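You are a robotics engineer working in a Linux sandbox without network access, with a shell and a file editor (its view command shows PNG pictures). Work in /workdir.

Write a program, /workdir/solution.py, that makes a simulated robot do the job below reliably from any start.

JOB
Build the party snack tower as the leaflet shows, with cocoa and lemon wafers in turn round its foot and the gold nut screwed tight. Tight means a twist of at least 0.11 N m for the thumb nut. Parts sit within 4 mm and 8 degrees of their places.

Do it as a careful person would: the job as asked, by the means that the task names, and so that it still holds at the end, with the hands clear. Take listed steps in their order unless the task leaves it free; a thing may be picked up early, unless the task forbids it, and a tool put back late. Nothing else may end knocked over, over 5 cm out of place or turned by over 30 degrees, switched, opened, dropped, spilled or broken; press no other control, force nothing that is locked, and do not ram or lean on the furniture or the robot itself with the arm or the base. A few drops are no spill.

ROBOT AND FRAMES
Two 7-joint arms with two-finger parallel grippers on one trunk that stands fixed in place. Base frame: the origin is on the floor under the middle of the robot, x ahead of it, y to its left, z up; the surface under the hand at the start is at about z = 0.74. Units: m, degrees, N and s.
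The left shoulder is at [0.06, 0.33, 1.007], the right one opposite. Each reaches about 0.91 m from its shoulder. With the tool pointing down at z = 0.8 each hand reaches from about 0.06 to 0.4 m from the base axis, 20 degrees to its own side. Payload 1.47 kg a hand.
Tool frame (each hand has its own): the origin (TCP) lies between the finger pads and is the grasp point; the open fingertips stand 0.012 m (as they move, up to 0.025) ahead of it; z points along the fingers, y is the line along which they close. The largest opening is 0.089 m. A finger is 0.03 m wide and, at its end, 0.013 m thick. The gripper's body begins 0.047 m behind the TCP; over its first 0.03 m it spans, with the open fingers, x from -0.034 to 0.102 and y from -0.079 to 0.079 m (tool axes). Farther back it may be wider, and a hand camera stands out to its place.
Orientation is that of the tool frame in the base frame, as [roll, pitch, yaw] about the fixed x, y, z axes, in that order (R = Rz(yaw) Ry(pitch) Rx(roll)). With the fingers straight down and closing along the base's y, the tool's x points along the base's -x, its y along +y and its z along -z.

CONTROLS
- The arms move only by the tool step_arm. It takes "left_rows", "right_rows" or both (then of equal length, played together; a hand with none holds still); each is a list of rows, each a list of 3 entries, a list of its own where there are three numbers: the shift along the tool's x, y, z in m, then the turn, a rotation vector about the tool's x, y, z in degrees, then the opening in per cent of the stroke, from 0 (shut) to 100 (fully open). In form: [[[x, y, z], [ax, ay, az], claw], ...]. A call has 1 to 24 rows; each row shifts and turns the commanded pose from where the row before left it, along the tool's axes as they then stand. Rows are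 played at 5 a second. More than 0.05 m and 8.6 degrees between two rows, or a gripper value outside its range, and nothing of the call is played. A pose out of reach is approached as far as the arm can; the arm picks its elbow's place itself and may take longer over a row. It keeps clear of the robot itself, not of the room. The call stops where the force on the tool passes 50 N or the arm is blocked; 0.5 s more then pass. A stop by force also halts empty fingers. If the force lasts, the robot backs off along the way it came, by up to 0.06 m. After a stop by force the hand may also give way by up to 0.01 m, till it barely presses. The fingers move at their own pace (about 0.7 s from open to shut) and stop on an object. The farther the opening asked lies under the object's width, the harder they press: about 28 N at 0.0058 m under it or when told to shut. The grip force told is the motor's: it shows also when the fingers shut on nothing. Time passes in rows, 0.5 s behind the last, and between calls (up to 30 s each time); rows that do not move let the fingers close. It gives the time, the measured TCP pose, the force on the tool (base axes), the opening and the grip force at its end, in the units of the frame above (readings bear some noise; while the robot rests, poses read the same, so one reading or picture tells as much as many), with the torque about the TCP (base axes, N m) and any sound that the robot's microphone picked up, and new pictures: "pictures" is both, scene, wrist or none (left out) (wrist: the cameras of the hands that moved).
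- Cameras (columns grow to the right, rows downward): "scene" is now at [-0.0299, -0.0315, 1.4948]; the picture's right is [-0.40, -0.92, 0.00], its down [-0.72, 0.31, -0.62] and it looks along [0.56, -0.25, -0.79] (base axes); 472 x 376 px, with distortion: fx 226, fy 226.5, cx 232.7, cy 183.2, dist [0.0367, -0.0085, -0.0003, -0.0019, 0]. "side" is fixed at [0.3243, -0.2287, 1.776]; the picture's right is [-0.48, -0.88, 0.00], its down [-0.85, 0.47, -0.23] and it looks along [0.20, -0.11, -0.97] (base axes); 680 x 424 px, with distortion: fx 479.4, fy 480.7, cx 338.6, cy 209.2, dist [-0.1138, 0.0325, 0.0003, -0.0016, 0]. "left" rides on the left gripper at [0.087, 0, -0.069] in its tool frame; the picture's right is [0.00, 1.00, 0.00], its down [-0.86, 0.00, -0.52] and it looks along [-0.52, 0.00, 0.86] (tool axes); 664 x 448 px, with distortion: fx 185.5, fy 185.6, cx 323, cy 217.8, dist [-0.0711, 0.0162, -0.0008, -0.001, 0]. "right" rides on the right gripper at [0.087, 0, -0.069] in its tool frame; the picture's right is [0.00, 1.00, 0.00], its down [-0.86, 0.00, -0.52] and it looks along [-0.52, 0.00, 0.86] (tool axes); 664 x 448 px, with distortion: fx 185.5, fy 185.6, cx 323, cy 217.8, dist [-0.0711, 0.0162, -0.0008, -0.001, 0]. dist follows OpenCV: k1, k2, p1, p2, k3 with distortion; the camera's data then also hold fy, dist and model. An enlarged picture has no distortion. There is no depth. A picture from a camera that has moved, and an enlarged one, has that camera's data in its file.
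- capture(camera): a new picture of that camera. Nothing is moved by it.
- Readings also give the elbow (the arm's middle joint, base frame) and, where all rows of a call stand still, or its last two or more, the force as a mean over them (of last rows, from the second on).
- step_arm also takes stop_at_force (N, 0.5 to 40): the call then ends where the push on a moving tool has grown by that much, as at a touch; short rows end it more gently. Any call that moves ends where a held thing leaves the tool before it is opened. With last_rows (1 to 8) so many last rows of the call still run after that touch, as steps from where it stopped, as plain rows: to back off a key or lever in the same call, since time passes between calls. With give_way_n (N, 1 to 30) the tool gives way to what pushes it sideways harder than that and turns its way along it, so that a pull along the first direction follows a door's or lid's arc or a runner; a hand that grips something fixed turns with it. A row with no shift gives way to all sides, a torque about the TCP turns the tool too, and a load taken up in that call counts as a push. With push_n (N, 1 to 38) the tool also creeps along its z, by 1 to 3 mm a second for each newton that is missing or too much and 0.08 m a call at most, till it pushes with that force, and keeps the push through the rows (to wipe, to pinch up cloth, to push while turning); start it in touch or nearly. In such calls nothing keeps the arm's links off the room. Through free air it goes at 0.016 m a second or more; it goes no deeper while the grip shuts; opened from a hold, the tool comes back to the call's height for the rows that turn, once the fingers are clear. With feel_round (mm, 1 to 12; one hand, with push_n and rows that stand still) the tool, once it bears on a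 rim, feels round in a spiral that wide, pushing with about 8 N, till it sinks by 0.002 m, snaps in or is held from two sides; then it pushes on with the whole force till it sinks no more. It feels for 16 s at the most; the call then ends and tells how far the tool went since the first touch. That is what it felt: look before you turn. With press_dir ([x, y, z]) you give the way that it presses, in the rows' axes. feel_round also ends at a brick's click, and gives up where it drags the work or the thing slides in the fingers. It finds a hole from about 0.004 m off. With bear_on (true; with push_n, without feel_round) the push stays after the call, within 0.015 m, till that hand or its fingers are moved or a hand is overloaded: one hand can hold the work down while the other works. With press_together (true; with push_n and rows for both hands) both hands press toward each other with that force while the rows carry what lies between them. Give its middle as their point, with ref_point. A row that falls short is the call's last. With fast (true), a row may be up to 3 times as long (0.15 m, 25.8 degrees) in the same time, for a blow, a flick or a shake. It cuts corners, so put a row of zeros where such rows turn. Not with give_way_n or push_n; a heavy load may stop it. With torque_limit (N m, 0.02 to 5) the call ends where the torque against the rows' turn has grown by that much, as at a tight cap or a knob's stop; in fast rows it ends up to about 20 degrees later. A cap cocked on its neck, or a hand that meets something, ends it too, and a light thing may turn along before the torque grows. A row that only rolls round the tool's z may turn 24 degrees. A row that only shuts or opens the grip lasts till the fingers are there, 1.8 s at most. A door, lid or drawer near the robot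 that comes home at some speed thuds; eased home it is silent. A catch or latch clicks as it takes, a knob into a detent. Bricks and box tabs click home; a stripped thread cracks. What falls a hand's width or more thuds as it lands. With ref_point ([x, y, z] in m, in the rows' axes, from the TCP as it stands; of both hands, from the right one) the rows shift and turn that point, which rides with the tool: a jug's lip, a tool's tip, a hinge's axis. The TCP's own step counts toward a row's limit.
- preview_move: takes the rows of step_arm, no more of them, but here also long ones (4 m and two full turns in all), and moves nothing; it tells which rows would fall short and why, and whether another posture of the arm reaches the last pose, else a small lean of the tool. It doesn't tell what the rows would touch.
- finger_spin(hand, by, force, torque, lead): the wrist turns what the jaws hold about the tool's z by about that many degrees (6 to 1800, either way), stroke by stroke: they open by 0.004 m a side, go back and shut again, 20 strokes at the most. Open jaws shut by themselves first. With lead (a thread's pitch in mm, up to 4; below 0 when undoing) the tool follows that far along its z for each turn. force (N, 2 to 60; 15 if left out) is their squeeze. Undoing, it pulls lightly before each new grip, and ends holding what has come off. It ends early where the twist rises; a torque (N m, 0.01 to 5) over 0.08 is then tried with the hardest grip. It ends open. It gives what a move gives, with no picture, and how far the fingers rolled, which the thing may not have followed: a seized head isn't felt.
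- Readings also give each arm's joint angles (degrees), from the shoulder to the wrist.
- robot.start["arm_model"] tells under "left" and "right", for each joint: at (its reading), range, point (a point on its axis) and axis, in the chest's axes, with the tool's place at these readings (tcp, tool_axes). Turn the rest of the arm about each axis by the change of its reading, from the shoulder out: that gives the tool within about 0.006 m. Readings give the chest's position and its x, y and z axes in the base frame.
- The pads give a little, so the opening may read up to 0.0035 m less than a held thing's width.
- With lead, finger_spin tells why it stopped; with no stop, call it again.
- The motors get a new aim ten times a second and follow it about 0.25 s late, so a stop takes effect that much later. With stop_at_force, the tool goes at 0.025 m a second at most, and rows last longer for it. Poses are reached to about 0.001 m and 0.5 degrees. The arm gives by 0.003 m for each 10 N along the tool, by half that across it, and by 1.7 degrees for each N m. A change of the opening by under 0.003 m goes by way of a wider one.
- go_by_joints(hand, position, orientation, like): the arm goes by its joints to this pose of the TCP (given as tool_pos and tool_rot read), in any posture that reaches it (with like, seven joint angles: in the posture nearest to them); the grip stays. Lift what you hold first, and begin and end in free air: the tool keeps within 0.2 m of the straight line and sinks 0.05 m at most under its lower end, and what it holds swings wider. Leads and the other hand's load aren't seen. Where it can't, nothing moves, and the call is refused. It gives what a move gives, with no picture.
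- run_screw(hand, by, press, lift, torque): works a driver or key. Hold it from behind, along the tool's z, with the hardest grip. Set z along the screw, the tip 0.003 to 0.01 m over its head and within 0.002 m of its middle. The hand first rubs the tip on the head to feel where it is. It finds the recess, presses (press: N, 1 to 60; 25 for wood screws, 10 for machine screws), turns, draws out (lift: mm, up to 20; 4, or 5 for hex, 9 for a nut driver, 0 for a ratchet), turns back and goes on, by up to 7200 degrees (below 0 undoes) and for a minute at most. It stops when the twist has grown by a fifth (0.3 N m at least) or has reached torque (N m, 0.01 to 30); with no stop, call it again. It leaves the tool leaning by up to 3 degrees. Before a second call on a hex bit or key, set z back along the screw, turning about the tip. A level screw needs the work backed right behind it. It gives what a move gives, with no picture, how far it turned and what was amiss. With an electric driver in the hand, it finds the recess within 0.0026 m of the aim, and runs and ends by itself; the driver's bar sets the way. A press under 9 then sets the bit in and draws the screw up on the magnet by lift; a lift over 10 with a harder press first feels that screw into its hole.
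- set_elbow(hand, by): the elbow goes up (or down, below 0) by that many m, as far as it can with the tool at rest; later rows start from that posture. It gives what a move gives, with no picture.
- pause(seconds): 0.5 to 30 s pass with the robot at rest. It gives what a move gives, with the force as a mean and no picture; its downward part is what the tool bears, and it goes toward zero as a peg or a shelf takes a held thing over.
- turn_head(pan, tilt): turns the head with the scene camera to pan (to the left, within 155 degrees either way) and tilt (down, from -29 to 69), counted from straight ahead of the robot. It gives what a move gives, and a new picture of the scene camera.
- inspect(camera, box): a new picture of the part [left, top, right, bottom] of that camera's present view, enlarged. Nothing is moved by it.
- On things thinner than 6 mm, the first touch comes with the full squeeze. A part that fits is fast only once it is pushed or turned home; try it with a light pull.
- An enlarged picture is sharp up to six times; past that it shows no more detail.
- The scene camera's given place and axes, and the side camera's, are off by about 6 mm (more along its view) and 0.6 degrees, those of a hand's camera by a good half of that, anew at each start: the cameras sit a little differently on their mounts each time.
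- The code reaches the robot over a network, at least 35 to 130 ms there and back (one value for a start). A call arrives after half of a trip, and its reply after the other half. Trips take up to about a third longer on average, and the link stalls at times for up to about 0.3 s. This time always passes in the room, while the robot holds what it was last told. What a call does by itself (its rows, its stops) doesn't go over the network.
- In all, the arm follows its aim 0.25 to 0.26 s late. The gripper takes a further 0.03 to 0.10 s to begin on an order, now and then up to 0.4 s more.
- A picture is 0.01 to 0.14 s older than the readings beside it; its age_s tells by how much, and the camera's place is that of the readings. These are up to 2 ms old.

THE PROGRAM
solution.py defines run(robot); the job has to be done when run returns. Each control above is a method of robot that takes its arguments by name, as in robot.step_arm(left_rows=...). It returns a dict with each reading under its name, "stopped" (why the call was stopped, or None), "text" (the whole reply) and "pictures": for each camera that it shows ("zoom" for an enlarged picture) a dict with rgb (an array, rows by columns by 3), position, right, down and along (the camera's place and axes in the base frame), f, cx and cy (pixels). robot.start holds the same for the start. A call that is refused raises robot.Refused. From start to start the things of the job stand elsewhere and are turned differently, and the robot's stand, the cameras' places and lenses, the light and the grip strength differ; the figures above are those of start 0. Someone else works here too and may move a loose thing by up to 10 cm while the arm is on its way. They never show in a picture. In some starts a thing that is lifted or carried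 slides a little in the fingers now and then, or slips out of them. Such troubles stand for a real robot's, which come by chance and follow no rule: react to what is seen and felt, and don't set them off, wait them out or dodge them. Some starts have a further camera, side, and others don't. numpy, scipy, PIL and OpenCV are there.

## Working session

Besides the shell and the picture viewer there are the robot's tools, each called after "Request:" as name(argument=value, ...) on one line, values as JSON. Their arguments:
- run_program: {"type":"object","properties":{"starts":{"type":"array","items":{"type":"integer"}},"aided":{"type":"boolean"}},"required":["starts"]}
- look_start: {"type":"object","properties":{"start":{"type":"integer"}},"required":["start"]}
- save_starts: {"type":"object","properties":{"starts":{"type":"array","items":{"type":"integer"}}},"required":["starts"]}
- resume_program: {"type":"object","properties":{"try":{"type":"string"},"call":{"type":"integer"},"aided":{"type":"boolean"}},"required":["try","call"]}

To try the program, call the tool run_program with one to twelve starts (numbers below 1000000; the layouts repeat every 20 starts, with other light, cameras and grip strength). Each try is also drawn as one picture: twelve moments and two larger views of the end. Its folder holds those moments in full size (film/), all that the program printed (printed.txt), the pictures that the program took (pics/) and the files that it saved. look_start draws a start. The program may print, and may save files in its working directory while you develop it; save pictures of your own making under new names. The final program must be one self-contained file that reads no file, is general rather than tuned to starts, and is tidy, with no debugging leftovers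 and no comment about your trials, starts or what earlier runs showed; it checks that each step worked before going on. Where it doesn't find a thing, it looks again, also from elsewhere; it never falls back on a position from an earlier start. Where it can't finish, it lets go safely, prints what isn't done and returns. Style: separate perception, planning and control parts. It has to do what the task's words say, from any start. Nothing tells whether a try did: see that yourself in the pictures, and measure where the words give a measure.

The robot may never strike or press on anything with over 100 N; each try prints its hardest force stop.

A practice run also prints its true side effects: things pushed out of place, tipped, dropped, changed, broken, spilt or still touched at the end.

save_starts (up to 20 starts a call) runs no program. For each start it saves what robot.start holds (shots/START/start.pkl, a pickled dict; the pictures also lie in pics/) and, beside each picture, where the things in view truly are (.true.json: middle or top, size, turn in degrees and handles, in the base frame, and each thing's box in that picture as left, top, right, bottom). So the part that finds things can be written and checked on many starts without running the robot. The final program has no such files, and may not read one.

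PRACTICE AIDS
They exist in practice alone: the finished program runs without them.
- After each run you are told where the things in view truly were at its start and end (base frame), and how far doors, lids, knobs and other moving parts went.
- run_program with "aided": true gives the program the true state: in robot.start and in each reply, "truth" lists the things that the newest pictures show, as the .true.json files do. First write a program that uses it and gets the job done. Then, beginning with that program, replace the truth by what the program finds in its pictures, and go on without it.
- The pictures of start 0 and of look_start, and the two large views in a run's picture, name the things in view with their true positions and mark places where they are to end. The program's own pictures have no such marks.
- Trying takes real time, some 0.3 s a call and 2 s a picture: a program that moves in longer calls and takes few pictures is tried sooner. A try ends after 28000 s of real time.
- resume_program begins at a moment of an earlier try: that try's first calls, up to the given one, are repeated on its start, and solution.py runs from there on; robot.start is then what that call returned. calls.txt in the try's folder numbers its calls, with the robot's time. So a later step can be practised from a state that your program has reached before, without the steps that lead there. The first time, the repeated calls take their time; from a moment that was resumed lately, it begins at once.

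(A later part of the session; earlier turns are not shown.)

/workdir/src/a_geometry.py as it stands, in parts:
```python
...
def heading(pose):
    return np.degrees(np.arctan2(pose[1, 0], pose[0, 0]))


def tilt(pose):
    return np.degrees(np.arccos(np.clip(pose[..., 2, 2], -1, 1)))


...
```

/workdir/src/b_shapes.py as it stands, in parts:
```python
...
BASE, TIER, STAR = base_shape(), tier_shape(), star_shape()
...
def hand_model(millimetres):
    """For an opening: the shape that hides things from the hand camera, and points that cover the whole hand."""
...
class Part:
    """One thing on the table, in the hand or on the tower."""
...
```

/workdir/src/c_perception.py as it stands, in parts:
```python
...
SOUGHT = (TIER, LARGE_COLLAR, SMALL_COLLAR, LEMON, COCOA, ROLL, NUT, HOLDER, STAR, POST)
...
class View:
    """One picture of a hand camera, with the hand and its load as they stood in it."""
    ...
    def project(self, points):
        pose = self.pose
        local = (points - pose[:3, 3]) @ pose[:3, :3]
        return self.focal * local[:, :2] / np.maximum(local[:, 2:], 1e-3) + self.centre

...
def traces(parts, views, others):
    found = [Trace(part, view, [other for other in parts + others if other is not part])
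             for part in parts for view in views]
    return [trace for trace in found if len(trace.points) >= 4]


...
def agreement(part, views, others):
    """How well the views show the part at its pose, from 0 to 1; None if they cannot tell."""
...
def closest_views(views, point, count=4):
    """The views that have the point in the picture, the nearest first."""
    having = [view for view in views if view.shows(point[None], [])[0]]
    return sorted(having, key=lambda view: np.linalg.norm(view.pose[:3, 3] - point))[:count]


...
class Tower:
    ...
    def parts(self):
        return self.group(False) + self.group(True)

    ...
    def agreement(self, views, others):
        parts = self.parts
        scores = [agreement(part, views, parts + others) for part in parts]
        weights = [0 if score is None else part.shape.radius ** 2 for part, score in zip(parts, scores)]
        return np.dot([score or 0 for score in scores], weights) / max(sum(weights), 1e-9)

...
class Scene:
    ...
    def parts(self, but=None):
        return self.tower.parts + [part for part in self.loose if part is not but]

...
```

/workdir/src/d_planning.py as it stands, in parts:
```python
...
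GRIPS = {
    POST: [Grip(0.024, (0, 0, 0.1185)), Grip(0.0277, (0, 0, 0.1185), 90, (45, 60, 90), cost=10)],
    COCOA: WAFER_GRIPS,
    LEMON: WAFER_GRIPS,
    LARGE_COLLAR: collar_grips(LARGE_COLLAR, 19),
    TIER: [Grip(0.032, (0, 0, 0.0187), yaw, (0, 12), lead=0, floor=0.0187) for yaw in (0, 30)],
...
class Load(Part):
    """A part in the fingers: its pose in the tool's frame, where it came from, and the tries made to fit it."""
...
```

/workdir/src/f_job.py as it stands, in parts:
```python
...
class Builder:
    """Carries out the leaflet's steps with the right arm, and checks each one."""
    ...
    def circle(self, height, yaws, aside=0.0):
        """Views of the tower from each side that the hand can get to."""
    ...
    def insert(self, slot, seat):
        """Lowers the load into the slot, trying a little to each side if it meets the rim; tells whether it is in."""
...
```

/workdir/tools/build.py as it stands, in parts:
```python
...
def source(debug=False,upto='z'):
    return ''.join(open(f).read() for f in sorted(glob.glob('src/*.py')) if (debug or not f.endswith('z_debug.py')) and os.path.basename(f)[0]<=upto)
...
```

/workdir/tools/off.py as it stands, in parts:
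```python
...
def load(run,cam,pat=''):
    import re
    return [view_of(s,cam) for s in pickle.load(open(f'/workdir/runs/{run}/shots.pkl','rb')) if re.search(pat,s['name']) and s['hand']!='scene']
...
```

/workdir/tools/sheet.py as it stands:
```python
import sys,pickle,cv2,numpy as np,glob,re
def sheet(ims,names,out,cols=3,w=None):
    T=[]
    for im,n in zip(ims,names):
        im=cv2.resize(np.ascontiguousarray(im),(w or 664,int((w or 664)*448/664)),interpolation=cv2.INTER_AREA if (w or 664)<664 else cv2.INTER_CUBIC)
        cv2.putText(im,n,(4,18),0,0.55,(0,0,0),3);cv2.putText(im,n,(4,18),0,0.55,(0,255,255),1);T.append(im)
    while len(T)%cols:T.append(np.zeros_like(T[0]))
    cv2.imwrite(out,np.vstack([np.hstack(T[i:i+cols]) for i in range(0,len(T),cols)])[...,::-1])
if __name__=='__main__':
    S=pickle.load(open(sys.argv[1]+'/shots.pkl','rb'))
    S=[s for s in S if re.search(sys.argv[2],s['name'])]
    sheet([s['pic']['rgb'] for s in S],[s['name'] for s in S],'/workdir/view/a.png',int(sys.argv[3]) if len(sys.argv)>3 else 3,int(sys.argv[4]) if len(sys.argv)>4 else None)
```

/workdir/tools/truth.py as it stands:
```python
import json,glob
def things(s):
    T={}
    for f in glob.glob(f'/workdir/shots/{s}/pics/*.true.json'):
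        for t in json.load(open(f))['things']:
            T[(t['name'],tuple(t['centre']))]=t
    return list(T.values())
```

```bash
cd /workdir && cat src/f_job.py src/z_debug.py; cat tools/build.py tools/off.py
```

```text
# ======================================================================================================
# The job
# ======================================================================================================

PARKED = shift(0.3, 0.3, 1.08) @ pointing_down(90)
FIRST_LOOKOUTS = [(0.42, -0.2), (0.42, 0.05), (0.42, -0.5), (0.62, -0.2), (0.62, 0.05), (0.62, -0.5)]
# Places to look from, counted from the base: the usual ones, then others for what those do not show.
LOOKOUTS = [(0, 0.22), (0.2, 0.22), (0.2, -0.02), (0.2, -0.26), (0.2, -0.48), (0, -0.48), (0, -0.26), (0, -0.02)]
SPARE_LOOKOUTS = [(0.1, 0.1), (0.1, -0.14), (0.1, -0.37), (0.1, -0.62), (0.3, -0.4), (0.3, -0.14), (-0.1, -0.3),
                  (-0.1, 0.1)]
# Sideways shifts with which a part that does not go in is tried again.
PECKS = np.r_[np.zeros((1, 2)), polygon(0.0014, 4), polygon(0.0026, 4, phase=45)]
THREAD_PITCH = 1.25
TIGHT = 0.22
PATIENCE = 8


def box(centre, low, high):
    """The corners of a box, given from a centre."""
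    return centre + np.array(list(itertools.product(*zip(low, high))))


class Builder:
    """Carries out the leaflet's steps with the right arm, and checks each one."""

    def __init__(self, robot):
        self.arm, self.idle_arm = Arm(robot, "right"), Arm(robot, "left")
        self.scene, self.steps = Scene(), leaflet_steps()
        self.planner = Planner(self.arm.kinematics, self.scene)
        self.unsure, self.tight = False, False

    def open_slots(self, slots=None):
        return [slot for slot in slots or itertools.chain(*self.steps) if slot not in self.scene.tower.filled]

    def wanted(self):
        return [HOLDER] + [slot.shape for slot in self.open_slots()]

    # ---- Moving and looking ----

    def travel(self, goal):
        arm = self.arm
        way = self.planner.route(arm.aim, goal, hand_points(arm.reading("opening"), arm.load))
        if distance(way[0], arm.aim) > 0.001 and not arm.glide(way[0]):
            raise Mishap("the hand was held back on its way up")
        for pose in way[1:]:
            arm.swing(pose)
        if distance(way[-1], goal) > 0.001 and not arm.feel_to(goal, 8):
            raise Mishap("the hand met something on its way down")

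    def rise(self, height):
        """Lifts the hand straight up, by the height or as far as it reaches."""
        lifts = [raised(self.arm.aim, lift) for lift in np.linspace(height, 0, 8)]
        self.arm.glide(self.arm.kinematics.first_reached(lifts), 0.008)

    def overlook(self, spot):
        """A view of the table round a spot, from high above it."""
        spot, tool = np.r_[spot, self.scene.table], pointing_down(180, 20)
        tool = shift(*spot + 0.38 * Z - (tool @ self.arm.mount)[:3, 3]) @ tool
        inward = unit((self.arm.kinematics.shoulder - spot) * [1, 1, 0])
        self.travel(self.arm.kinematics.first_reached([shift(*0.02 * k * inward) @ tool for k in range(20)]))
        return self.arm.look(box(spot, (-0.2, -0.36, 0), (0.29, 0.36, 0)))

    def circle(self, height, yaws, aside=0.0):
        """Views of the tower from each side that the hand can get to."""
        centre, views = self.scene.tower.pose[:3, 3], []
        for yaw in yaws:
            try:
                self.travel(self.arm.kinematics.first_reached(
                    [shift(*centre + height * Z) @ pointing_down(yaw) @ shift(aside)]))
            except Mishap:
                continue
            views.append(self.arm.look(box(centre, (-0.1, -0.1, 0), (0.1, 0.1, self.scene.tower.top - centre[2]))))
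        return views

    def calibrate(self, views):
        base = Part(BASE, self.scene.tower.pose)
        calibrate(self.arm.camera, base, views, self.scene.loose)
        self.scene.tower.pose, self.scene.table = base.pose, base.pose[2, 3]

    def survey(self):
        """Finds the base, calibrates the camera on it, and finds everything else."""
        scene, views = self.scene, []
        self.idle_arm.swing(PARKED)
        for spot in FIRST_LOOKOUTS:
            views.append(self.overlook(spot))
            if scene.tower.search(views, scene.chart, scene.table, []):
                break
        else:
            raise Mishap("the base is not to be found")
        close = self.circle(0.235, (60, 180, 300))
        views += [self.overlook(scene.tower.pose[:2, 3] + offset) for offset in LOOKOUTS]
        self.calibrate(close + closest_views(views, scene.tower.pose[:3, 3], 5))
        self.unsure = bool(scene.take_stock(views, self.wanted()))
        scene.map_table(views)
        if scene.having(POST):
            close += self.circle(0.13, (60, 180, 300))
            self.calibrate(close + closest_views(views, scene.tower.pose[:3, 3], 5))

    def look_round(self, step):
        """Finds again whatever has moved or fallen: first near the hand, then all over the table."""
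        scene, views = self.scene, []
        centre, hand = scene.tower.pose[:2, 3], self.arm.pose[:2, 3]
        if np.linalg.norm(hand - centre) < 0.13:
            self.audit(step)
        spots = sorted(centre + LOOKOUTS, key=lambda spot: np.linalg.norm(spot - hand)) + list(centre + SPARE_LOOKOUTS)
        for count, spot in enumerate(spots, 1):
            views.append(self.overlook(spot))
            if count in (2, 4, 8, 12, 16):
                near = closest_views(views, scene.tower.pose[:3, 3], 3)
                tower_seen = not near or scene.follow_tower(near)
                if not scene.take_stock(views[-8:], self.wanted()) and tower_seen:
                    break
        self.unsure = False

    def audit(self, slots):
        """Looks at the tower from all round, and notes which of the slots are filled as they should be."""
        scene, tower = self.scene, self.scene.tower
        views = self.circle(max(tower.top - scene.table, 0.17) + 0.06, (300, 180, 60), 0.07)
        if not scene.follow_tower(views):
            raise Mishap("the tower is not to be seen")
        for slot in slots:
            self.note(slot, *scene.examine(slot, views))

    def note(self, slot, part, seated):
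        """Books a slot as filled or open; a part that sits badly counts as loose again."""
        scene = self.scene
        scene.tower.filled = [other for other in scene.tower.filled if other is not slot] + [slot] * seated
        if part is not None:
            scene.loose = [other for other in scene.loose if not overlap(other, part)] + [part] * (not seated)

    # ---- Handling ----

    def pick(self, slots):
        """Takes up a part for one of the slots."""
        arm, scene = self.arm, self.scene
        parts = [part for part in scene.loose if any(part.shape is slot.shape for slot in slots)]
        if not parts:
            raise Mishap(f"no {slots[0].shape.name} is to be found")
        part, tool, load = self.planner.choose(parts, slots)
        self.planner.failed.append(tool)
        top = max(carry(part.pose, part.shape.corners)[:, 2].max() + 0.05, scene.table + 0.135)
        hover = arm.kinematics.first_reached([raised(tool, lift) for lift in np.linspace(top - tool[2, 3], 0.04, 6)])
        self.travel(hover)
        arm.set_fingers(load.grip.wide)
        view = arm.look(box(part.middle, (-0.1, -0.1, -0.04), (0.1, 0.1, 0.04)))
        near = [other for other in scene.loose if np.linalg.norm(other.middle - part.middle) < 0.2]
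        if not scene.check(near, [view]):
            raise Mishap("things have been moved")
        tool, load.origin = part.pose @ inverse(load.pose), part.pose
        arm.glide(raised(tool, hover[2, 3] - tool[2, 3]), 0.003)
        if not arm.feel_to(tool) and distance(arm.pose, tool) > 0.003:
            raise Mishap(f"the hand met something on its way to the {part.shape.name}")
        arm.set_fingers(0)
        scene.loose.remove(part)
        load.pose = shift(*(inverse(arm.pose) @ tool)[:3, 3] * [1, 0, 1]) @ load.pose
        arm.load = load
        arm.check_load()
        self.planner.failed.pop()

    def look_with_load(self, points):
        """A view of the points and of the load, whose place in the fingers is measured anew."""
        arm = self.arm
        view = arm.look(np.r_[points, carry(arm.pose @ arm.load.pose, arm.load.shape.corners)])
        follow_load(arm.load, view, [])
        return view

    def put_down(self):
        """Sets the load on a free spot of the table, upright if it can be, or else where it came from."""
        arm, load = self.arm, self.arm.load
        stands = (self.planner.standings([load], rest)[0] for rest in load.shape.rests[:2])
        place = next((pose for cost, pose in stands if np.isfinite(cost)), load.origin)
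        self.travel(raised(place, 0.04) @ inverse(load.pose))
        self.look_with_load(place[None, :3, 3])
        arm.glide(raised(place, 0.035) @ inverse(load.pose), 0.004)
        arm.feel_to(raised(place, -0.004) @ inverse(load.pose), 4, 0.003)
        arm.let_go()
        self.scene.loose.append(Part(load.shape, place))
        self.rise(0.05)

    def line_up(self, slots):
        """Brings the load just over a slot, measuring the tower on the way; gives the slot and the load's seat."""
        arm, scene, tower, load = self.arm, self.scene, self.scene.tower, self.arm.load
        views = []
        for close in (False, True):
            _, slot, spin = self.planner.fittings([load], slots)[0]
            seat = tower.place_of(slot) @ spin
            if close:
                goal = seat @ shift(0, 0, slot.over) @ inverse(load.pose)
                points = box(seat[:3, 3], (-0.06, -0.06, 0), (0.06, 0.06, 0.03))
            else:
                tool = raised(seat, max(tower.top, scene.table + 0.1) + 0.03 - seat[2, 3]) @ inverse(load.pose)
                back = -unit(tool[:3, 0] * [1, 1, 0])
                goal = arm.kinematics.first_reached([shift(*way * back - drop * Z) @ tool for drop in (0, 0.015)
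                                                     for way in (0.08, 0.06, 0.04, 0.02, 0, -0.04)])
                points = box(tower.pose[:3, 3], (-0.1, -0.1, 0), (0.1, 0.1, tower.top - scene.table))
            self.travel(goal)
            views.append(self.look_with_load(points))
            if not scene.follow_tower(views):
                raise Mishap("the tower is not to be seen")
        return slot, tower.place_of(slot) @ spin

    def insert(self, slot, seat):
        """Lowers the load into the slot, trying a little to each side if it meets the rim; tells whether it is in."""
        arm = self.arm

        def tool(height, aside=(0, 0)):
            return shift(*aside, 0) @ seat @ shift(0, 0, height) @ inverse(arm.load.pose)
        height = slot.depth + 0.004
        arm.glide(tool(slot.over), 0.003)
        if not arm.feel_to(tool(height), 5):
            return False
        arm.settle(tool(height))
        for count, aside in enumerate(PECKS):
            if count:
                arm.feel_to(tool(height, aside), 5, 0.001)
            arm.feel_to(tool(-0.002, aside), 5, 0.003)
            height = (inverse(seat) @ arm.pose @ arm.load.pose)[2, 3]
            if height < slot.play:
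                return True
            height += 0.004
            arm.glide(raised(arm.aim, 0.004), 0.002)
        return False

    def lower_round_wafers(self, slot, seat):
        """Lowers the large collar as far as the inner finger fits between two wafers; tells whether it got there."""
        arm = self.arm
        outward = unit((seat @ inverse(arm.load.pose) @ [0, 0, fingertip(0), 1] - seat[:, 3])[:3] * [1, 1, 0])

        def tool(height, aside):
            return shift(*aside * outward + height * Z) @ seat @ inverse(arm.load.pose)
        arm.glide(tool(slot.over, 0.003), 0.003)
        if not arm.feel_to(tool(0.058, 0.003), 4, 0.003):
            return False
        arm.settle(tool(0.056, 0.0006))
        if not arm.feel_to(tool(0.032, 0.0006), 3, 0.002):
            arm.glide(raised(arm.aim, 0.001))
        return (inverse(seat) @ arm.pose @ arm.load.pose)[2, 3] < slot.play

    def screw_down(self, seat):
        """Spins the nut down its thread and tightens it; the hand ends open round it."""
        arm, home = self.arm, seat @ inverse(self.arm.load.pose)
        opening, arm.load = arm.load.grip.wide, None
        for _ in range(6):
            stopped = arm.call("finger_spin", hand=arm.side, by=720, lead=THREAD_PITCH, torque=0.07)["stopped"]
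            arm.aim, arm.width = arm.pose, opening
            arm.glide(raised(home, 0.001 if stopped else max(0.001, arm.pose[2, 3] - home[2, 3] - 0.001)), 0.003)
            if stopped and self.tighten(opening):
                return True
        return False

    def tighten(self, opening):
        """Turns the nut in small steps, pressing so that the tower cannot turn along; tells whether it is tight."""
        arm = self.arm
        arm.set_fingers(0)
        arm.play([arm.aim] * 6, push_n=15, bear_on=True)
        tight = False
        for _ in range(20):
            arm.play([arm.aim @ turn(Z, 2.5)] * 3, push_n=15, bear_on=True)
            tight = arm.reading("ft_torque")[2] > TIGHT
            if tight:
                break
        arm.set_fingers(opening)
        return tight

    def place(self, slots):
        """Sets the load into one of the slots and checks that it sits there."""
        arm, scene, shape = self.arm, self.scene, self.arm.load.shape
        arm.load.tries += 1
        slot, seat = self.line_up(slots)
        if not (self.lower_round_wafers if shape is LARGE_COLLAR else self.insert)(slot, seat):
            self.planner.failed.append(seat @ inverse(arm.load.pose))
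            raise Mishap(f"the {shape.name} does not go in")
        if shape is NUT:
            self.tight = self.screw_down(seat)
        else:
            arm.let_go()
        self.rise(0.11 if shape is LARGE_COLLAR else 0.07)
        view = arm.look(box(seat[:3, 3], (-0.09, -0.09, 0), (0.09, 0.09, shape.height)))
        scene.tower.filled.append(slot)
        if not (scene.follow_tower([view]) and scene.examine(slot, [view])[1]):
            self.audit([slot])
        if slot not in scene.tower.filled:
            raise Mishap(f"the {shape.name} does not sit right")

    # ---- The whole job ----

    def advance(self, step):
        """One move towards finishing the step."""
        load, slots = self.arm.load, self.open_slots(step)
        if load is None:
            self.look_round(step) if self.unsure else self.pick(slots)
        elif load.tries < 2 and np.isfinite(self.planner.fittings([load], slots)[0][0]):
            self.place(slots)
        else:
            self.put_down()

    def build(self, step):
        """Finishes a step, in spite of a few mishaps."""
        mishaps = 0
        for _ in range(8 * (PATIENCE + len(step))):
            if not self.open_slots(step):
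                return
            try:
                self.advance(step)
            except Mishap as mishap:
                print(f"Mishap: {mishap}.")
                mishaps, self.unsure = mishaps + 1, True
                if mishaps > PATIENCE + len(step):
                    break
        raise Mishap(f"the step with the {step[0].shape.name} does not come off")

    def withdraw(self):
        """Lets go of anything still held and takes the hand clear of the tower."""
        if self.arm.load is not None:
            self.put_down()
        self.overlook(self.scene.tower.pose[:2, 3] + (0, -0.26))

    def report(self):
        undone = [f"{slot.shape.name} not in place" for slot in self.open_slots()] + ["nut not tight"] * (not self.tight)
        print("Not done: " + ", ".join(undone) + "." if undone else "The tower is built and its nut is tight.")


def run(robot):
    builder = Builder(robot)
    try:
        builder.survey()
        for step in builder.steps:
            builder.build(step)
    except Mishap as mishap:
        print(f"Giving up: {mishap}.")
    try:
        builder.withdraw()
    except Mishap as mishap:
        print(f"The hand could not be taken clear: {mishap}.")
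    builder.report()


# ---------------- development only ----------------
import pickle, time, os, traceback, json
class D:
    n = 0; log = None; views = []; b = None; t = 0
CFG = json.load(open('/workdir/dev/cfg.json'))
SH = {s.name: s for s in SOUGHT + (BASE,)}
def say(*a): print(*a, file=D.log, flush=True)
def pp(p): return '(%.1f %.1f %.1f y%.1f t%.1f)' % (*(1000 * p[:3, 3]), heading(p), tilt(p))
def mm(v): return '[' + ' '.join('%.1f' % (1000 * x) for x in v) + ']'
def dg(v): return '[' + ' '.join('%.1f' % x for x in v) + ']'
def wrap(owner, name):
    def deco(f):
        old = getattr(owner, name) if owner else globals()[name]
        new = lambda *a, **k: f(old, *a, **k)
        setattr(owner, name, new) if owner else globals().__setitem__(name, new)
    return deco
@wrap(Arm, 'call')
def _(old, self, control, **k):
    D.n += 1
    r = old(self, control, **k); D.t = r.get('time', D.t)
    extra = ' | '.join(l[:110] for l in r['text'].split('\n') if not l.startswith(('left_', 'right_', 'chest', 'head', 'time', 'right joints', 'left joints')) and 'as was asked' not in l)
    if control != 'inspect':
        say('  #%d t%.0f %s%s z%.4f e%s r%s F%s Tz%.2f w%.4f %s%s' % (D.n, D.t, control[:5], len(k.get('right_rows', [])) or '', self.pose[2, 3], mm((self.pose - (self.aim if control != 'go_by_joints' else shift(*k['position'])))[:3, 3]), dg(rotation_between(self.aim, self.pose)) if control != 'go_by_joints' else '', self.reading('wrist_force'), self.reading('ft_torque')[2], self.reading('opening'), 'STOP ' if r['stopped'] else '', extra))
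    else: D.pic = r['pictures']['zoom']
    return r
@wrap(Arm, 'look')
def _(old, self, points):
    v = old(self, points); v.rgb = D.pic['rgb']; v.n = D.n
    ok, buf = cv2.imencode('.png', v.rgb)
    pickle.dump(dict(n=D.n, png=buf, pic={k: x for k, x in D.pic.items() if k != 'rgb'}, tool=self.pose, opening=self.reading('opening'), state=state(D.b, False)), open('v/%04d.pkl' % D.n, 'wb'))
    say('  look #%d f%.0f' % (D.n, v.focal)); return v
def overlay(views, parts, tag):
    for v in views:
        im = cv2.resize(v.rgb, None, fx=1.5, fy=1.5, interpolation=cv2.INTER_CUBIC); keep, v.load = v.load, []
        for t in traces(parts + keep, [v], []):
            for u in t.pixels: cv2.circle(im, (int((u[0] * 1.5 + .25) * 16), int((u[1] * 1.5 + .25) * 16)), 13, (0, 255, 0), -1, cv2.LINE_AA, 4)
        v.load = keep
        cv2.imwrite('o/%04d_%s.jpg' % (v.n, tag), im[..., ::-1], [1, 88])
def sc(x): return '--' if x is None else '%d' % (100 * x)
@wrap(None, 'fit_guesses')
def _(old, shape, *a, **k):
    f = old(shape, *a, **k); say('   fits', shape.name, ' '.join(sc(x) for x, _ in f[:9]), pp(f[0][1].pose) if f else ''); return f
@wrap(None, 'calibrate')
def _(old, cam, base, views, others):
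    old(cam, base, views, others); say('CAL', len(views), mm(cam.correction[:3, 3]), np.round(rotation_between(np.eye(4), cam.correction), 2), pp(base.pose))
@wrap(None, 'follow_load')
def _(old, load, view, others):
    before = load.pose; s = old(load, view, others); m = load.shape.middle[None]
    say('   load', sc(s), 'moved', mm((carry(load.pose, m) - carry(before, m))[0]), dg(rotation_between(inverse(before), inverse(load.pose)))); return s
@wrap(Tower, 'follow')
def _(old, self, views, others):
    before = self.pose.copy(); s = old(self, views, others)
    say('   tower', sc(s), pp(self.pose), 'moved', mm((self.pose - before)[:3, 3]), 'lean', dg(rotation_between(np.eye(4), self.lean))); return s
@wrap(Scene, 'follow_tower')
def _(old, self, views):
    r = old(self, views); overlay(views[-1:], self.tower.parts, 'tower'); return r
@wrap(Scene, 'follow')
def _(old, self, part, views):
    before = part.middle; s = old(self, part, views); D.line.append('%s:%s(%.1f)' % (part.shape.name[:3], sc(s), 1000 * np.linalg.norm(part.middle - before))); return s
@wrap(Scene, 'check')
def _(old, self, parts, views):
    D.line = []; r = old(self, parts, views); say('   check', ' '.join(D.line))
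    if len(views) == 1: overlay(views, self.parts(), 'check')
    return r
@wrap(Scene, 'take_stock')
def _(old, self, views, wanted):
    r = old(self, views, wanted); say('STOCK missing', [s.name for s in r]); overlay(views, self.parts(), 'stock'); return r
@wrap(Scene, 'examine')
def _(old, self, slot, views):
    p, ok = old(self, slot, views)
    if p is not None:
        e = inverse(self.tower.place_of(slot)) @ p.pose; m = slot.shape.middle
        say('EXAM', slot.shape.name, ok, mm(carry(e, m[None])[0] - m), 'tilt %.1f' % tilt(e))
    else: say('EXAM', slot.shape.name, 'not seen')
    return p, ok
@wrap(Planner, 'choose')
def _(old, self, parts, slots):
    t = time.process_time(); part, tool, load = old(self, parts, slots)
    say('PICK', part.shape.name, pp(part.pose), 'tool', pp(tool), 'w', load.grip.width, load.grip.final, '%.1fs' % (time.process_time() - t)); return part, tool, load
@wrap(Builder, 'line_up')
def _(old, self, slots):
    slot, seat = old(self, slots); say('SEAT', pp(seat), 'tool', pp(seat @ inverse(self.arm.load.pose))); return slot, seat
for _name in ('insert', 'lower_round_wafers'):
    @wrap(Builder, _name)
    def _(old, self, slot, seat):
        n = D.n; r = old(self, slot, seat); say('INSERT', slot.shape.name, r, 'calls', D.n - n, mm((inverse(seat) @ self.arm.pose @ self.arm.load.pose)[:3, 3])); return r
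def state(b, full=True):
    s, a = b.scene, b.arm; slots = sum(b.steps, []); L = a.load
    d = dict(n=D.n, table=s.table, pose=s.tower.pose.copy(), lean=s.tower.lean, filled=[slots.index(x) for x in s.tower.filled], loose=[(p.shape.name, p.pose) for p in s.loose], corr=a.camera.correction, wood=a.camera.wood, width=a.width, aim=a.aim, unsure=b.unsure, tight=b.tight,
             load=L and (L.shape.name, L.pose, L.origin, GRIPS[L.shape].index(L.grip), L.tries))
    if full: d.update(bare=np.packbits(s.bare), backdrop=s.backdrop.astype(np.float16), readings={k: v for k, v in a.readings.items() if k not in ('pictures',)})
    return d
def restore(b, d):
    s, a = b.scene, b.arm; slots = sum(b.steps, [])
    s.table, s.tower.pose, s.tower.lean, s.tower.filled = d['table'], d['pose'], d['lean'], [slots[i] for i in d['filled']]
    s.loose = [Part(SH[n], p) for n, p in d['loose']]; a.camera.correction, a.camera.wood, a.width, a.aim, b.unsure, b.tight = d['corr'], d['wood'], d['width'], d['aim'], d['unsure'], d['tight']
    a.load = None
    if d['load']:
        n, pose, origin, g, tries = d['load']; a.load = Load(Part(SH[n], origin), np.eye(4), GRIPS[SH[n]][g]); a.load.pose, a.load.tries = pose, tries
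    if 'bare' in d:
        s.bare = np.unpackbits(d['bare'])[:s.bare.size].reshape(s.bare.shape) > 0; s.backdrop = d['backdrop'].astype(np.float32); a.readings = d['readings']
@wrap(Builder, 'advance')
def _(old, self, step):
    pickle.dump(state(self), open('s/%04d.pkl' % D.n, 'wb')); say('STATE', D.n, 't%.0f' % D.t)
    try: old(self, step)
    except Mishap as m: say('MISHAP #%d' % D.n, m); raise
def run(robot):
    D.log = open('log.txt', 'w')
    for d in 'vos': os.makedirs(d, exist_ok=True)
    resumed = 'arm_model' not in robot.start
    if resumed: robot.start = pickle.load(open('/workdir/runs/%s/start.pkl' % CFG['run'], 'rb'))
    pickle.dump(dict(robot.start), open('start.pkl', 'wb'))
    D.b = b = Builder(robot)
    try:
        try:
            if resumed:
                restore(b, pickle.load(open('/workdir/runs/%s/s/%04d.pkl' % (CFG['run'], CFG['call']), 'rb'))); D.n = CFG['call']
            else: b.survey()
            pickle.dump(state(b), open('s/%04d.pkl' % D.n, 'wb'))
            for step in b.steps[:CFG.get('steps', 99)]: b.build(step)
        except Mishap as m: print('Giving up', m); say('GIVEUP', m)
        if CFG.get('steps', 99) > 0: b.finish() if hasattr(b, 'finish') else b.withdraw()
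        b.report() if CFG.get('steps', 99) > 8 else 0
    except Exception:
        say(traceback.format_exc()); print(traceback.format_exc()[-400:])
    say('END t%.0f' % D.t)
import sys,glob,os
os.chdir('/workdir')
def source(debug=False,upto='z'):
    return ''.join(open(f).read() for f in sorted(glob.glob('src/*.py')) if (debug or not f.endswith('z_debug.py')) and os.path.basename(f)[0]<=upto)
if __name__=='__main__':
    open('solution.py','w').write(source('debug' in sys.argv))
    print(len(open('solution.py').readlines()),'lines')
import sys,pickle,time;sys.path.insert(0,'/workdir/tools')
from build import source
from truth import things
from sheet import sheet
exec(source(upto='c'))
def tool_of(s):
    h=s['hand'];p=shift(*s['last'][h+'_tool_pos']);p[:3,:3]=Rotation.from_euler('xyz',s['last'][h+'_tool_rot'],degrees=True).as_matrix();return p
def view_of(s,cam):
    v=View(s['pic'],cam,Part(hand_model(round(1000*s['last'][s['hand']+'_opening']))[0],tool_of(s)));v.rgb=s['pic']['rgb'];v.name=s['name'];return v
def load(run,cam,pat=''):
    import re
    return [view_of(s,cam) for s in pickle.load(open(f'/workdir/runs/{run}/shots.pkl','rb')) if re.search(pat,s['name']) and s['hand']!='scene']
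def draw(v,parts,k=1.5):
    im=cv2.resize(v.rgb,None,fx=k,fy=k,interpolation=cv2.INTER_CUBIC)
    for t in traces(parts,[v],[]):
        for u in t.pixels:cv2.circle(im,(int((u[0]*k+(k-1)/2)*16),int((u[1]*k+(k-1)/2)*16)),14,(0,255,0),-1,cv2.LINE_AA,4)
    return im
def pp(p):return '(%.1f %.1f %.1f y%.1f t%.1f)'%(*(1000*p[:3,3]),heading(p),tilt(p))
TRUE={'tower base':BASE,'six-sided post':POST,'cocoa wafer':COCOA,'lemon wafer':LEMON,'upper tier':TIER,'mint roll':ROLL,'large gold collar':LARGE_COLLAR}
```

View /workdir/start0/pics/000_scene.png

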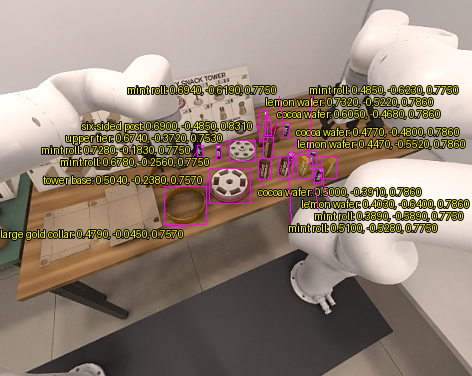

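```bash
cd /workdir && ls runs | tail -5; ls runs/014_start6 runs/014_start6/v runs/014_start6/o runs/014_start6/s; grep -v '^  #' runs/014_start6/log.txt | grep -v look | cut -c1-200; cat tools/truth.py tools/sheet.py
```

```text
013_start0
014_start0
014_start15
014_start6
014_start9
runs/014_start6:
calls.txt
film
film.png
log.txt
o
pics
printed.txt
s
solution.py
start.pkl
v

runs/014_start6/o:
0004_stock.jpg
0016_stock.jpg
0019_stock.jpg
0022_stock.jpg
0025_stock.jpg
0028_stock.jpg
0031_stock.jpg
0034_stock.jpg
0037_stock.jpg

runs/014_start6/s:
0037.pkl

runs/014_start6/v:
0004.pkl
0007.pkl
0010.pkl
0013.pkl
0016.pkl
0019.pkl
0022.pkl
0025.pkl
0028.pkl
0031.pkl
0034.pkl
0037.pkl
   tower 52 (523.2 -245.9 740.5 y-26.0 t0.0) moved [-0.8 1.1 0.5] lean [0.0 0.0 0.0]
   tower 36 (523.1 -245.9 740.3 y-18.4 t0.0) moved [-0.9 1.1 0.3] lean [0.0 0.0 0.0]
   tower 31 (522.9 -245.8 740.3 y-4.6 t0.0) moved [-1.1 1.2 0.3] lean [0.0 0.0 0.0]
   tower 30 (522.9 -245.7 740.3 y12.2 t0.0) moved [-1.1 1.3 0.3] lean [0.0 0.0 0.0]
   tower 36 (523.0 -245.7 740.3 y25.9 t0.0) moved [-1.0 1.3 0.3] lean [0.0 0.0 0.0]
   tower 53 (523.1 -245.9 740.8 y-26.0 t0.0) moved [-0.1 0.1 0.3] lean [0.0 0.0 0.0]
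CAL 8 [-1.9 1.4 1.6] [0.08 0.09 0.13] (521.7 -244.9 739.7 y-26.1 t0.0)
   check 
   fits upper tier 59 11 10 9 2 (706.8 -388.5 739.7 y28.9 t0.0)
   fits large collar 68 14 9 5 (541.4 -42.4 739.7 y-1.3 t0.0)
   fits small collar 67 7 5 4 3 (712.4 -57.6 739.7 y0.4 t0.0)
   fits lemon wafer 68 65 64 16 11 9 5 (764.0 -250.5 739.7 y176.2 t0.0)
   fits cocoa wafer 70 65 45 24 11 (580.2 -454.1 739.7 y143.7 t0.0)
   fits mint roll 69 68 63 62 60 59 37 22 20 (559.8 -628.6 739.7 y-1.2 t0.0)
   fits nut 62 21 17 16 15 (766.2 -172.6 739.7 y0.7 t0.0)
   fits holder 46 (740.4 -539.4 739.7 y89.8 t0.0)
   fits star 22 21 11 10 9 7 6 4 1 (740.2 -570.4 744.2 y-92.8 t0.0)
   fits post 35 29 28 24 22 21 (740.4 -504.9 744.2 y-90.7 t0.0)
   fits star 1 0 (792.8 -567.5 743.7 y-177.2 t90.0)
   fits post 24 23 22 21 20 (993.8 -813.1 751.7 y-179.9 t90.0)
STOCK missing ['star', 'post']
END t47
import json,glob
def things(s):
    T={}
    for f in glob.glob(f'/workdir/shots/{s}/pics/*.true.json'):
        for t in json.load(open(f))['things']:
            T[(t['name'],tuple(t['centre']))]=t
    return list(T.values())
import sys,pickle,cv2,numpy as np,glob,re
def sheet(ims,names,out,cols=3,w=None):
    T=[]
    for im,n in zip(ims,names):
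        im=cv2.resize(np.ascontiguousarray(im),(w or 664,int((w or 664)*448/664)),interpolation=cv2.INTER_AREA if (w or 664)<664 else cv2.INTER_CUBIC)
        cv2.putText(im,n,(4,18),0,0.55,(0,0,0),3);cv2.putText(im,n,(4,18),0,0.55,(0,255,255),1);T.append(im)
    while len(T)%cols:T.append(np.zeros_like(T[0]))
    cv2.imwrite(out,np.vstack([np.hstack(T[i:i+cols]) for i in range(0,len(T),cols)])[...,::-1])
if __name__=='__main__':
    S=pickle.load(open(sys.argv[1]+'/shots.pkl','rb'))
    S=[s for s in S if re.search(sys.argv[2],s['name'])]
    sheet([s['pic']['rgb'] for s in S],[s['name'] for s in S],'/workdir/view/a.png',int(sys.argv[3]) if len(sys.argv)>3 else 3,int(sys.argv[4]) if len(sys.argv)>4 else None)
```

```bash
cd /workdir && cat > tools/off2.py <<'EOF'
import sys,pickle,time,glob,os;sys.path.insert(0,'/workdir/tools')
from build import source
from truth import things
from sheet import sheet
exec(source(upto='f'))
SH = {s.name: s for s in SOUGHT + (BASE,)}
def pp(p):return '(%.1f %.1f %.1f y%.1f t%.1f)'%(*(1000*p[:3,3]),heading(p),tilt(p))
def mm(v): return '[' + ' '.join('%.1f' % (1000 * x) for x in v) + ']'
def dg(v): return '[' + ' '.join('%.1f' % x for x in v) + ']'
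class FakeRobot:
    class Refused(Exception):pass
    def __init__(s,run): s.start=pickle.load(open(f'/workdir/runs/{run}/start.pkl','rb'))
def restore(b, d):
    s, a = b.scene, b.arm; slots = sum(b.steps, [])
    s.table, s.tower.pose, s.tower.lean, s.tower.filled = d['table'], d['pose'].copy(), d['lean'], [slots[i] for i in d['filled']]
    s.loose = [Part(SH[n], p) for n, p in d['loose']]; a.camera.correction, a.camera.wood, a.width, a.aim, b.unsure, b.tight = d['corr'], d['wood'], d['width'], d['aim'], d['unsure'], d['tight']
    a.load = None
    if d['load']:
        n, pose, origin, g, tries = d['load']; a.load = Load(Part(SH[n], origin), np.eye(4), GRIPS[SH[n]][g]); a.load.pose, a.load.tries = pose, tries
    if 'bare' in d:
        s.bare = np.unpackbits(d['bare'])[:s.bare.size].reshape(s.bare.shape) > 0; s.backdrop = d['backdrop'].astype(np.float32); a.readings = d['readings']
def builder(run,n=None,kind='s'):
    b=Builder(FakeRobot(run))
    f=f'/workdir/runs/{run}/{kind}/%04d.pkl'%n if n is not None else sorted(glob.glob(f'/workdir/runs/{run}/s/*.pkl'))[0]
    d=pickle.load(open(f,'rb'));restore(b,d['state'] if kind=='v' else d);return b
def view(run,n,cam):
    d=pickle.load(open(f'/workdir/runs/{run}/v/%04d.pkl'%n,'rb'));pic=dict(d['pic'],rgb=cv2.imdecode(d['png'],1))
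    v=View(pic,cam,Part(hand_model(round(1000*d['opening']))[0],d['tool']));v.rgb=pic['rgb'];v.n=n;return v
def numbers(run): return [int(os.path.basename(f)[:4]) for f in sorted(glob.glob(f'/workdir/runs/{run}/v/*.pkl'))]
def draw(v,parts,k=1.5,crop=None):
    im=cv2.resize(v.rgb,None,fx=k,fy=k,interpolation=cv2.INTER_CUBIC);keep,v.load=v.load,[]
    for t in traces(parts+keep,[v],[]):
        for u in t.pixels:cv2.circle(im,(int((u[0]*k+(k-1)/2)*16),int((u[1]*k+(k-1)/2)*16)),14,(0,255,0),-1,cv2.LINE_AA,4)
    v.load=keep
    if crop is not None:
        c=(v.project(crop[0][None])[0]*k).astype(int);r=int(crop[1]*k);h=int(r*448/664)
        im=cv2.copyMakeBorder(im,r,r,r,r,0)[max(0,c[1]+r-h):c[1]+r+h,max(0,c[0]):c[0]+2*r]
    return im
EOF
cat > tools/t1.py <<'EOF'
from off2 import *
ims=[];names=[]
for run in ['014_start6','014_start0','014_start9']:
    b=builder(run);V=[view(run,n,b.arm.camera) for n in numbers(run)]
    for p in b.scene.loose:
        near=closest_views(V,p.middle);a=agreement(p,near,b.scene.parts())
        if a<0.56:
            print(run,p.shape.name,pp(p.pose),'%.2f'%a)
            for v in near[:2]: ims.append(draw(v,[p],3,(p.middle,90)));names.append(run[4:]+p.shape.name+'%.2f'%a)
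sheet(ims,names,'/workdir/view/a.png',4,400)
EOF
cd tools && OMP_NUM_THREADS=1 python3 t1.py
```

```text
014_start6 cocoa wafer (457.8 -371.1 739.7 y95.5 t0.0) 0.52
014_start6 cocoa wafer (713.4 -623.5 739.7 y5.1 t0.0) 0.45
014_start6 mint roll (506.6 -381.3 739.7 y-0.2 t0.0) 0.55
014_start6 holder (740.4 -539.4 739.7 y89.8 t0.0) 0.47
014_start0 upper tier (673.9 -372.3 739.6 y0.0 t0.0) 0.34
014_start0 mint roll (678.5 -257.2 739.6 y0.9 t0.0) 0.44
014_start0 holder (690.0 -523.6 739.6 y90.1 t0.0) 0.55
014_start9 lemon wafer (251.2 -534.1 739.4 y77.4 t0.0) 0.39
014_start9 cocoa wafer (344.4 -279.4 739.4 y128.3 t0.0) 0.31
014_start9 holder (539.9 -430.7 739.4 y90.4 t0.0) 0.53
014_start9 star (539.5 -463.7 743.9 y-90.1 t0.0) 0.42
```

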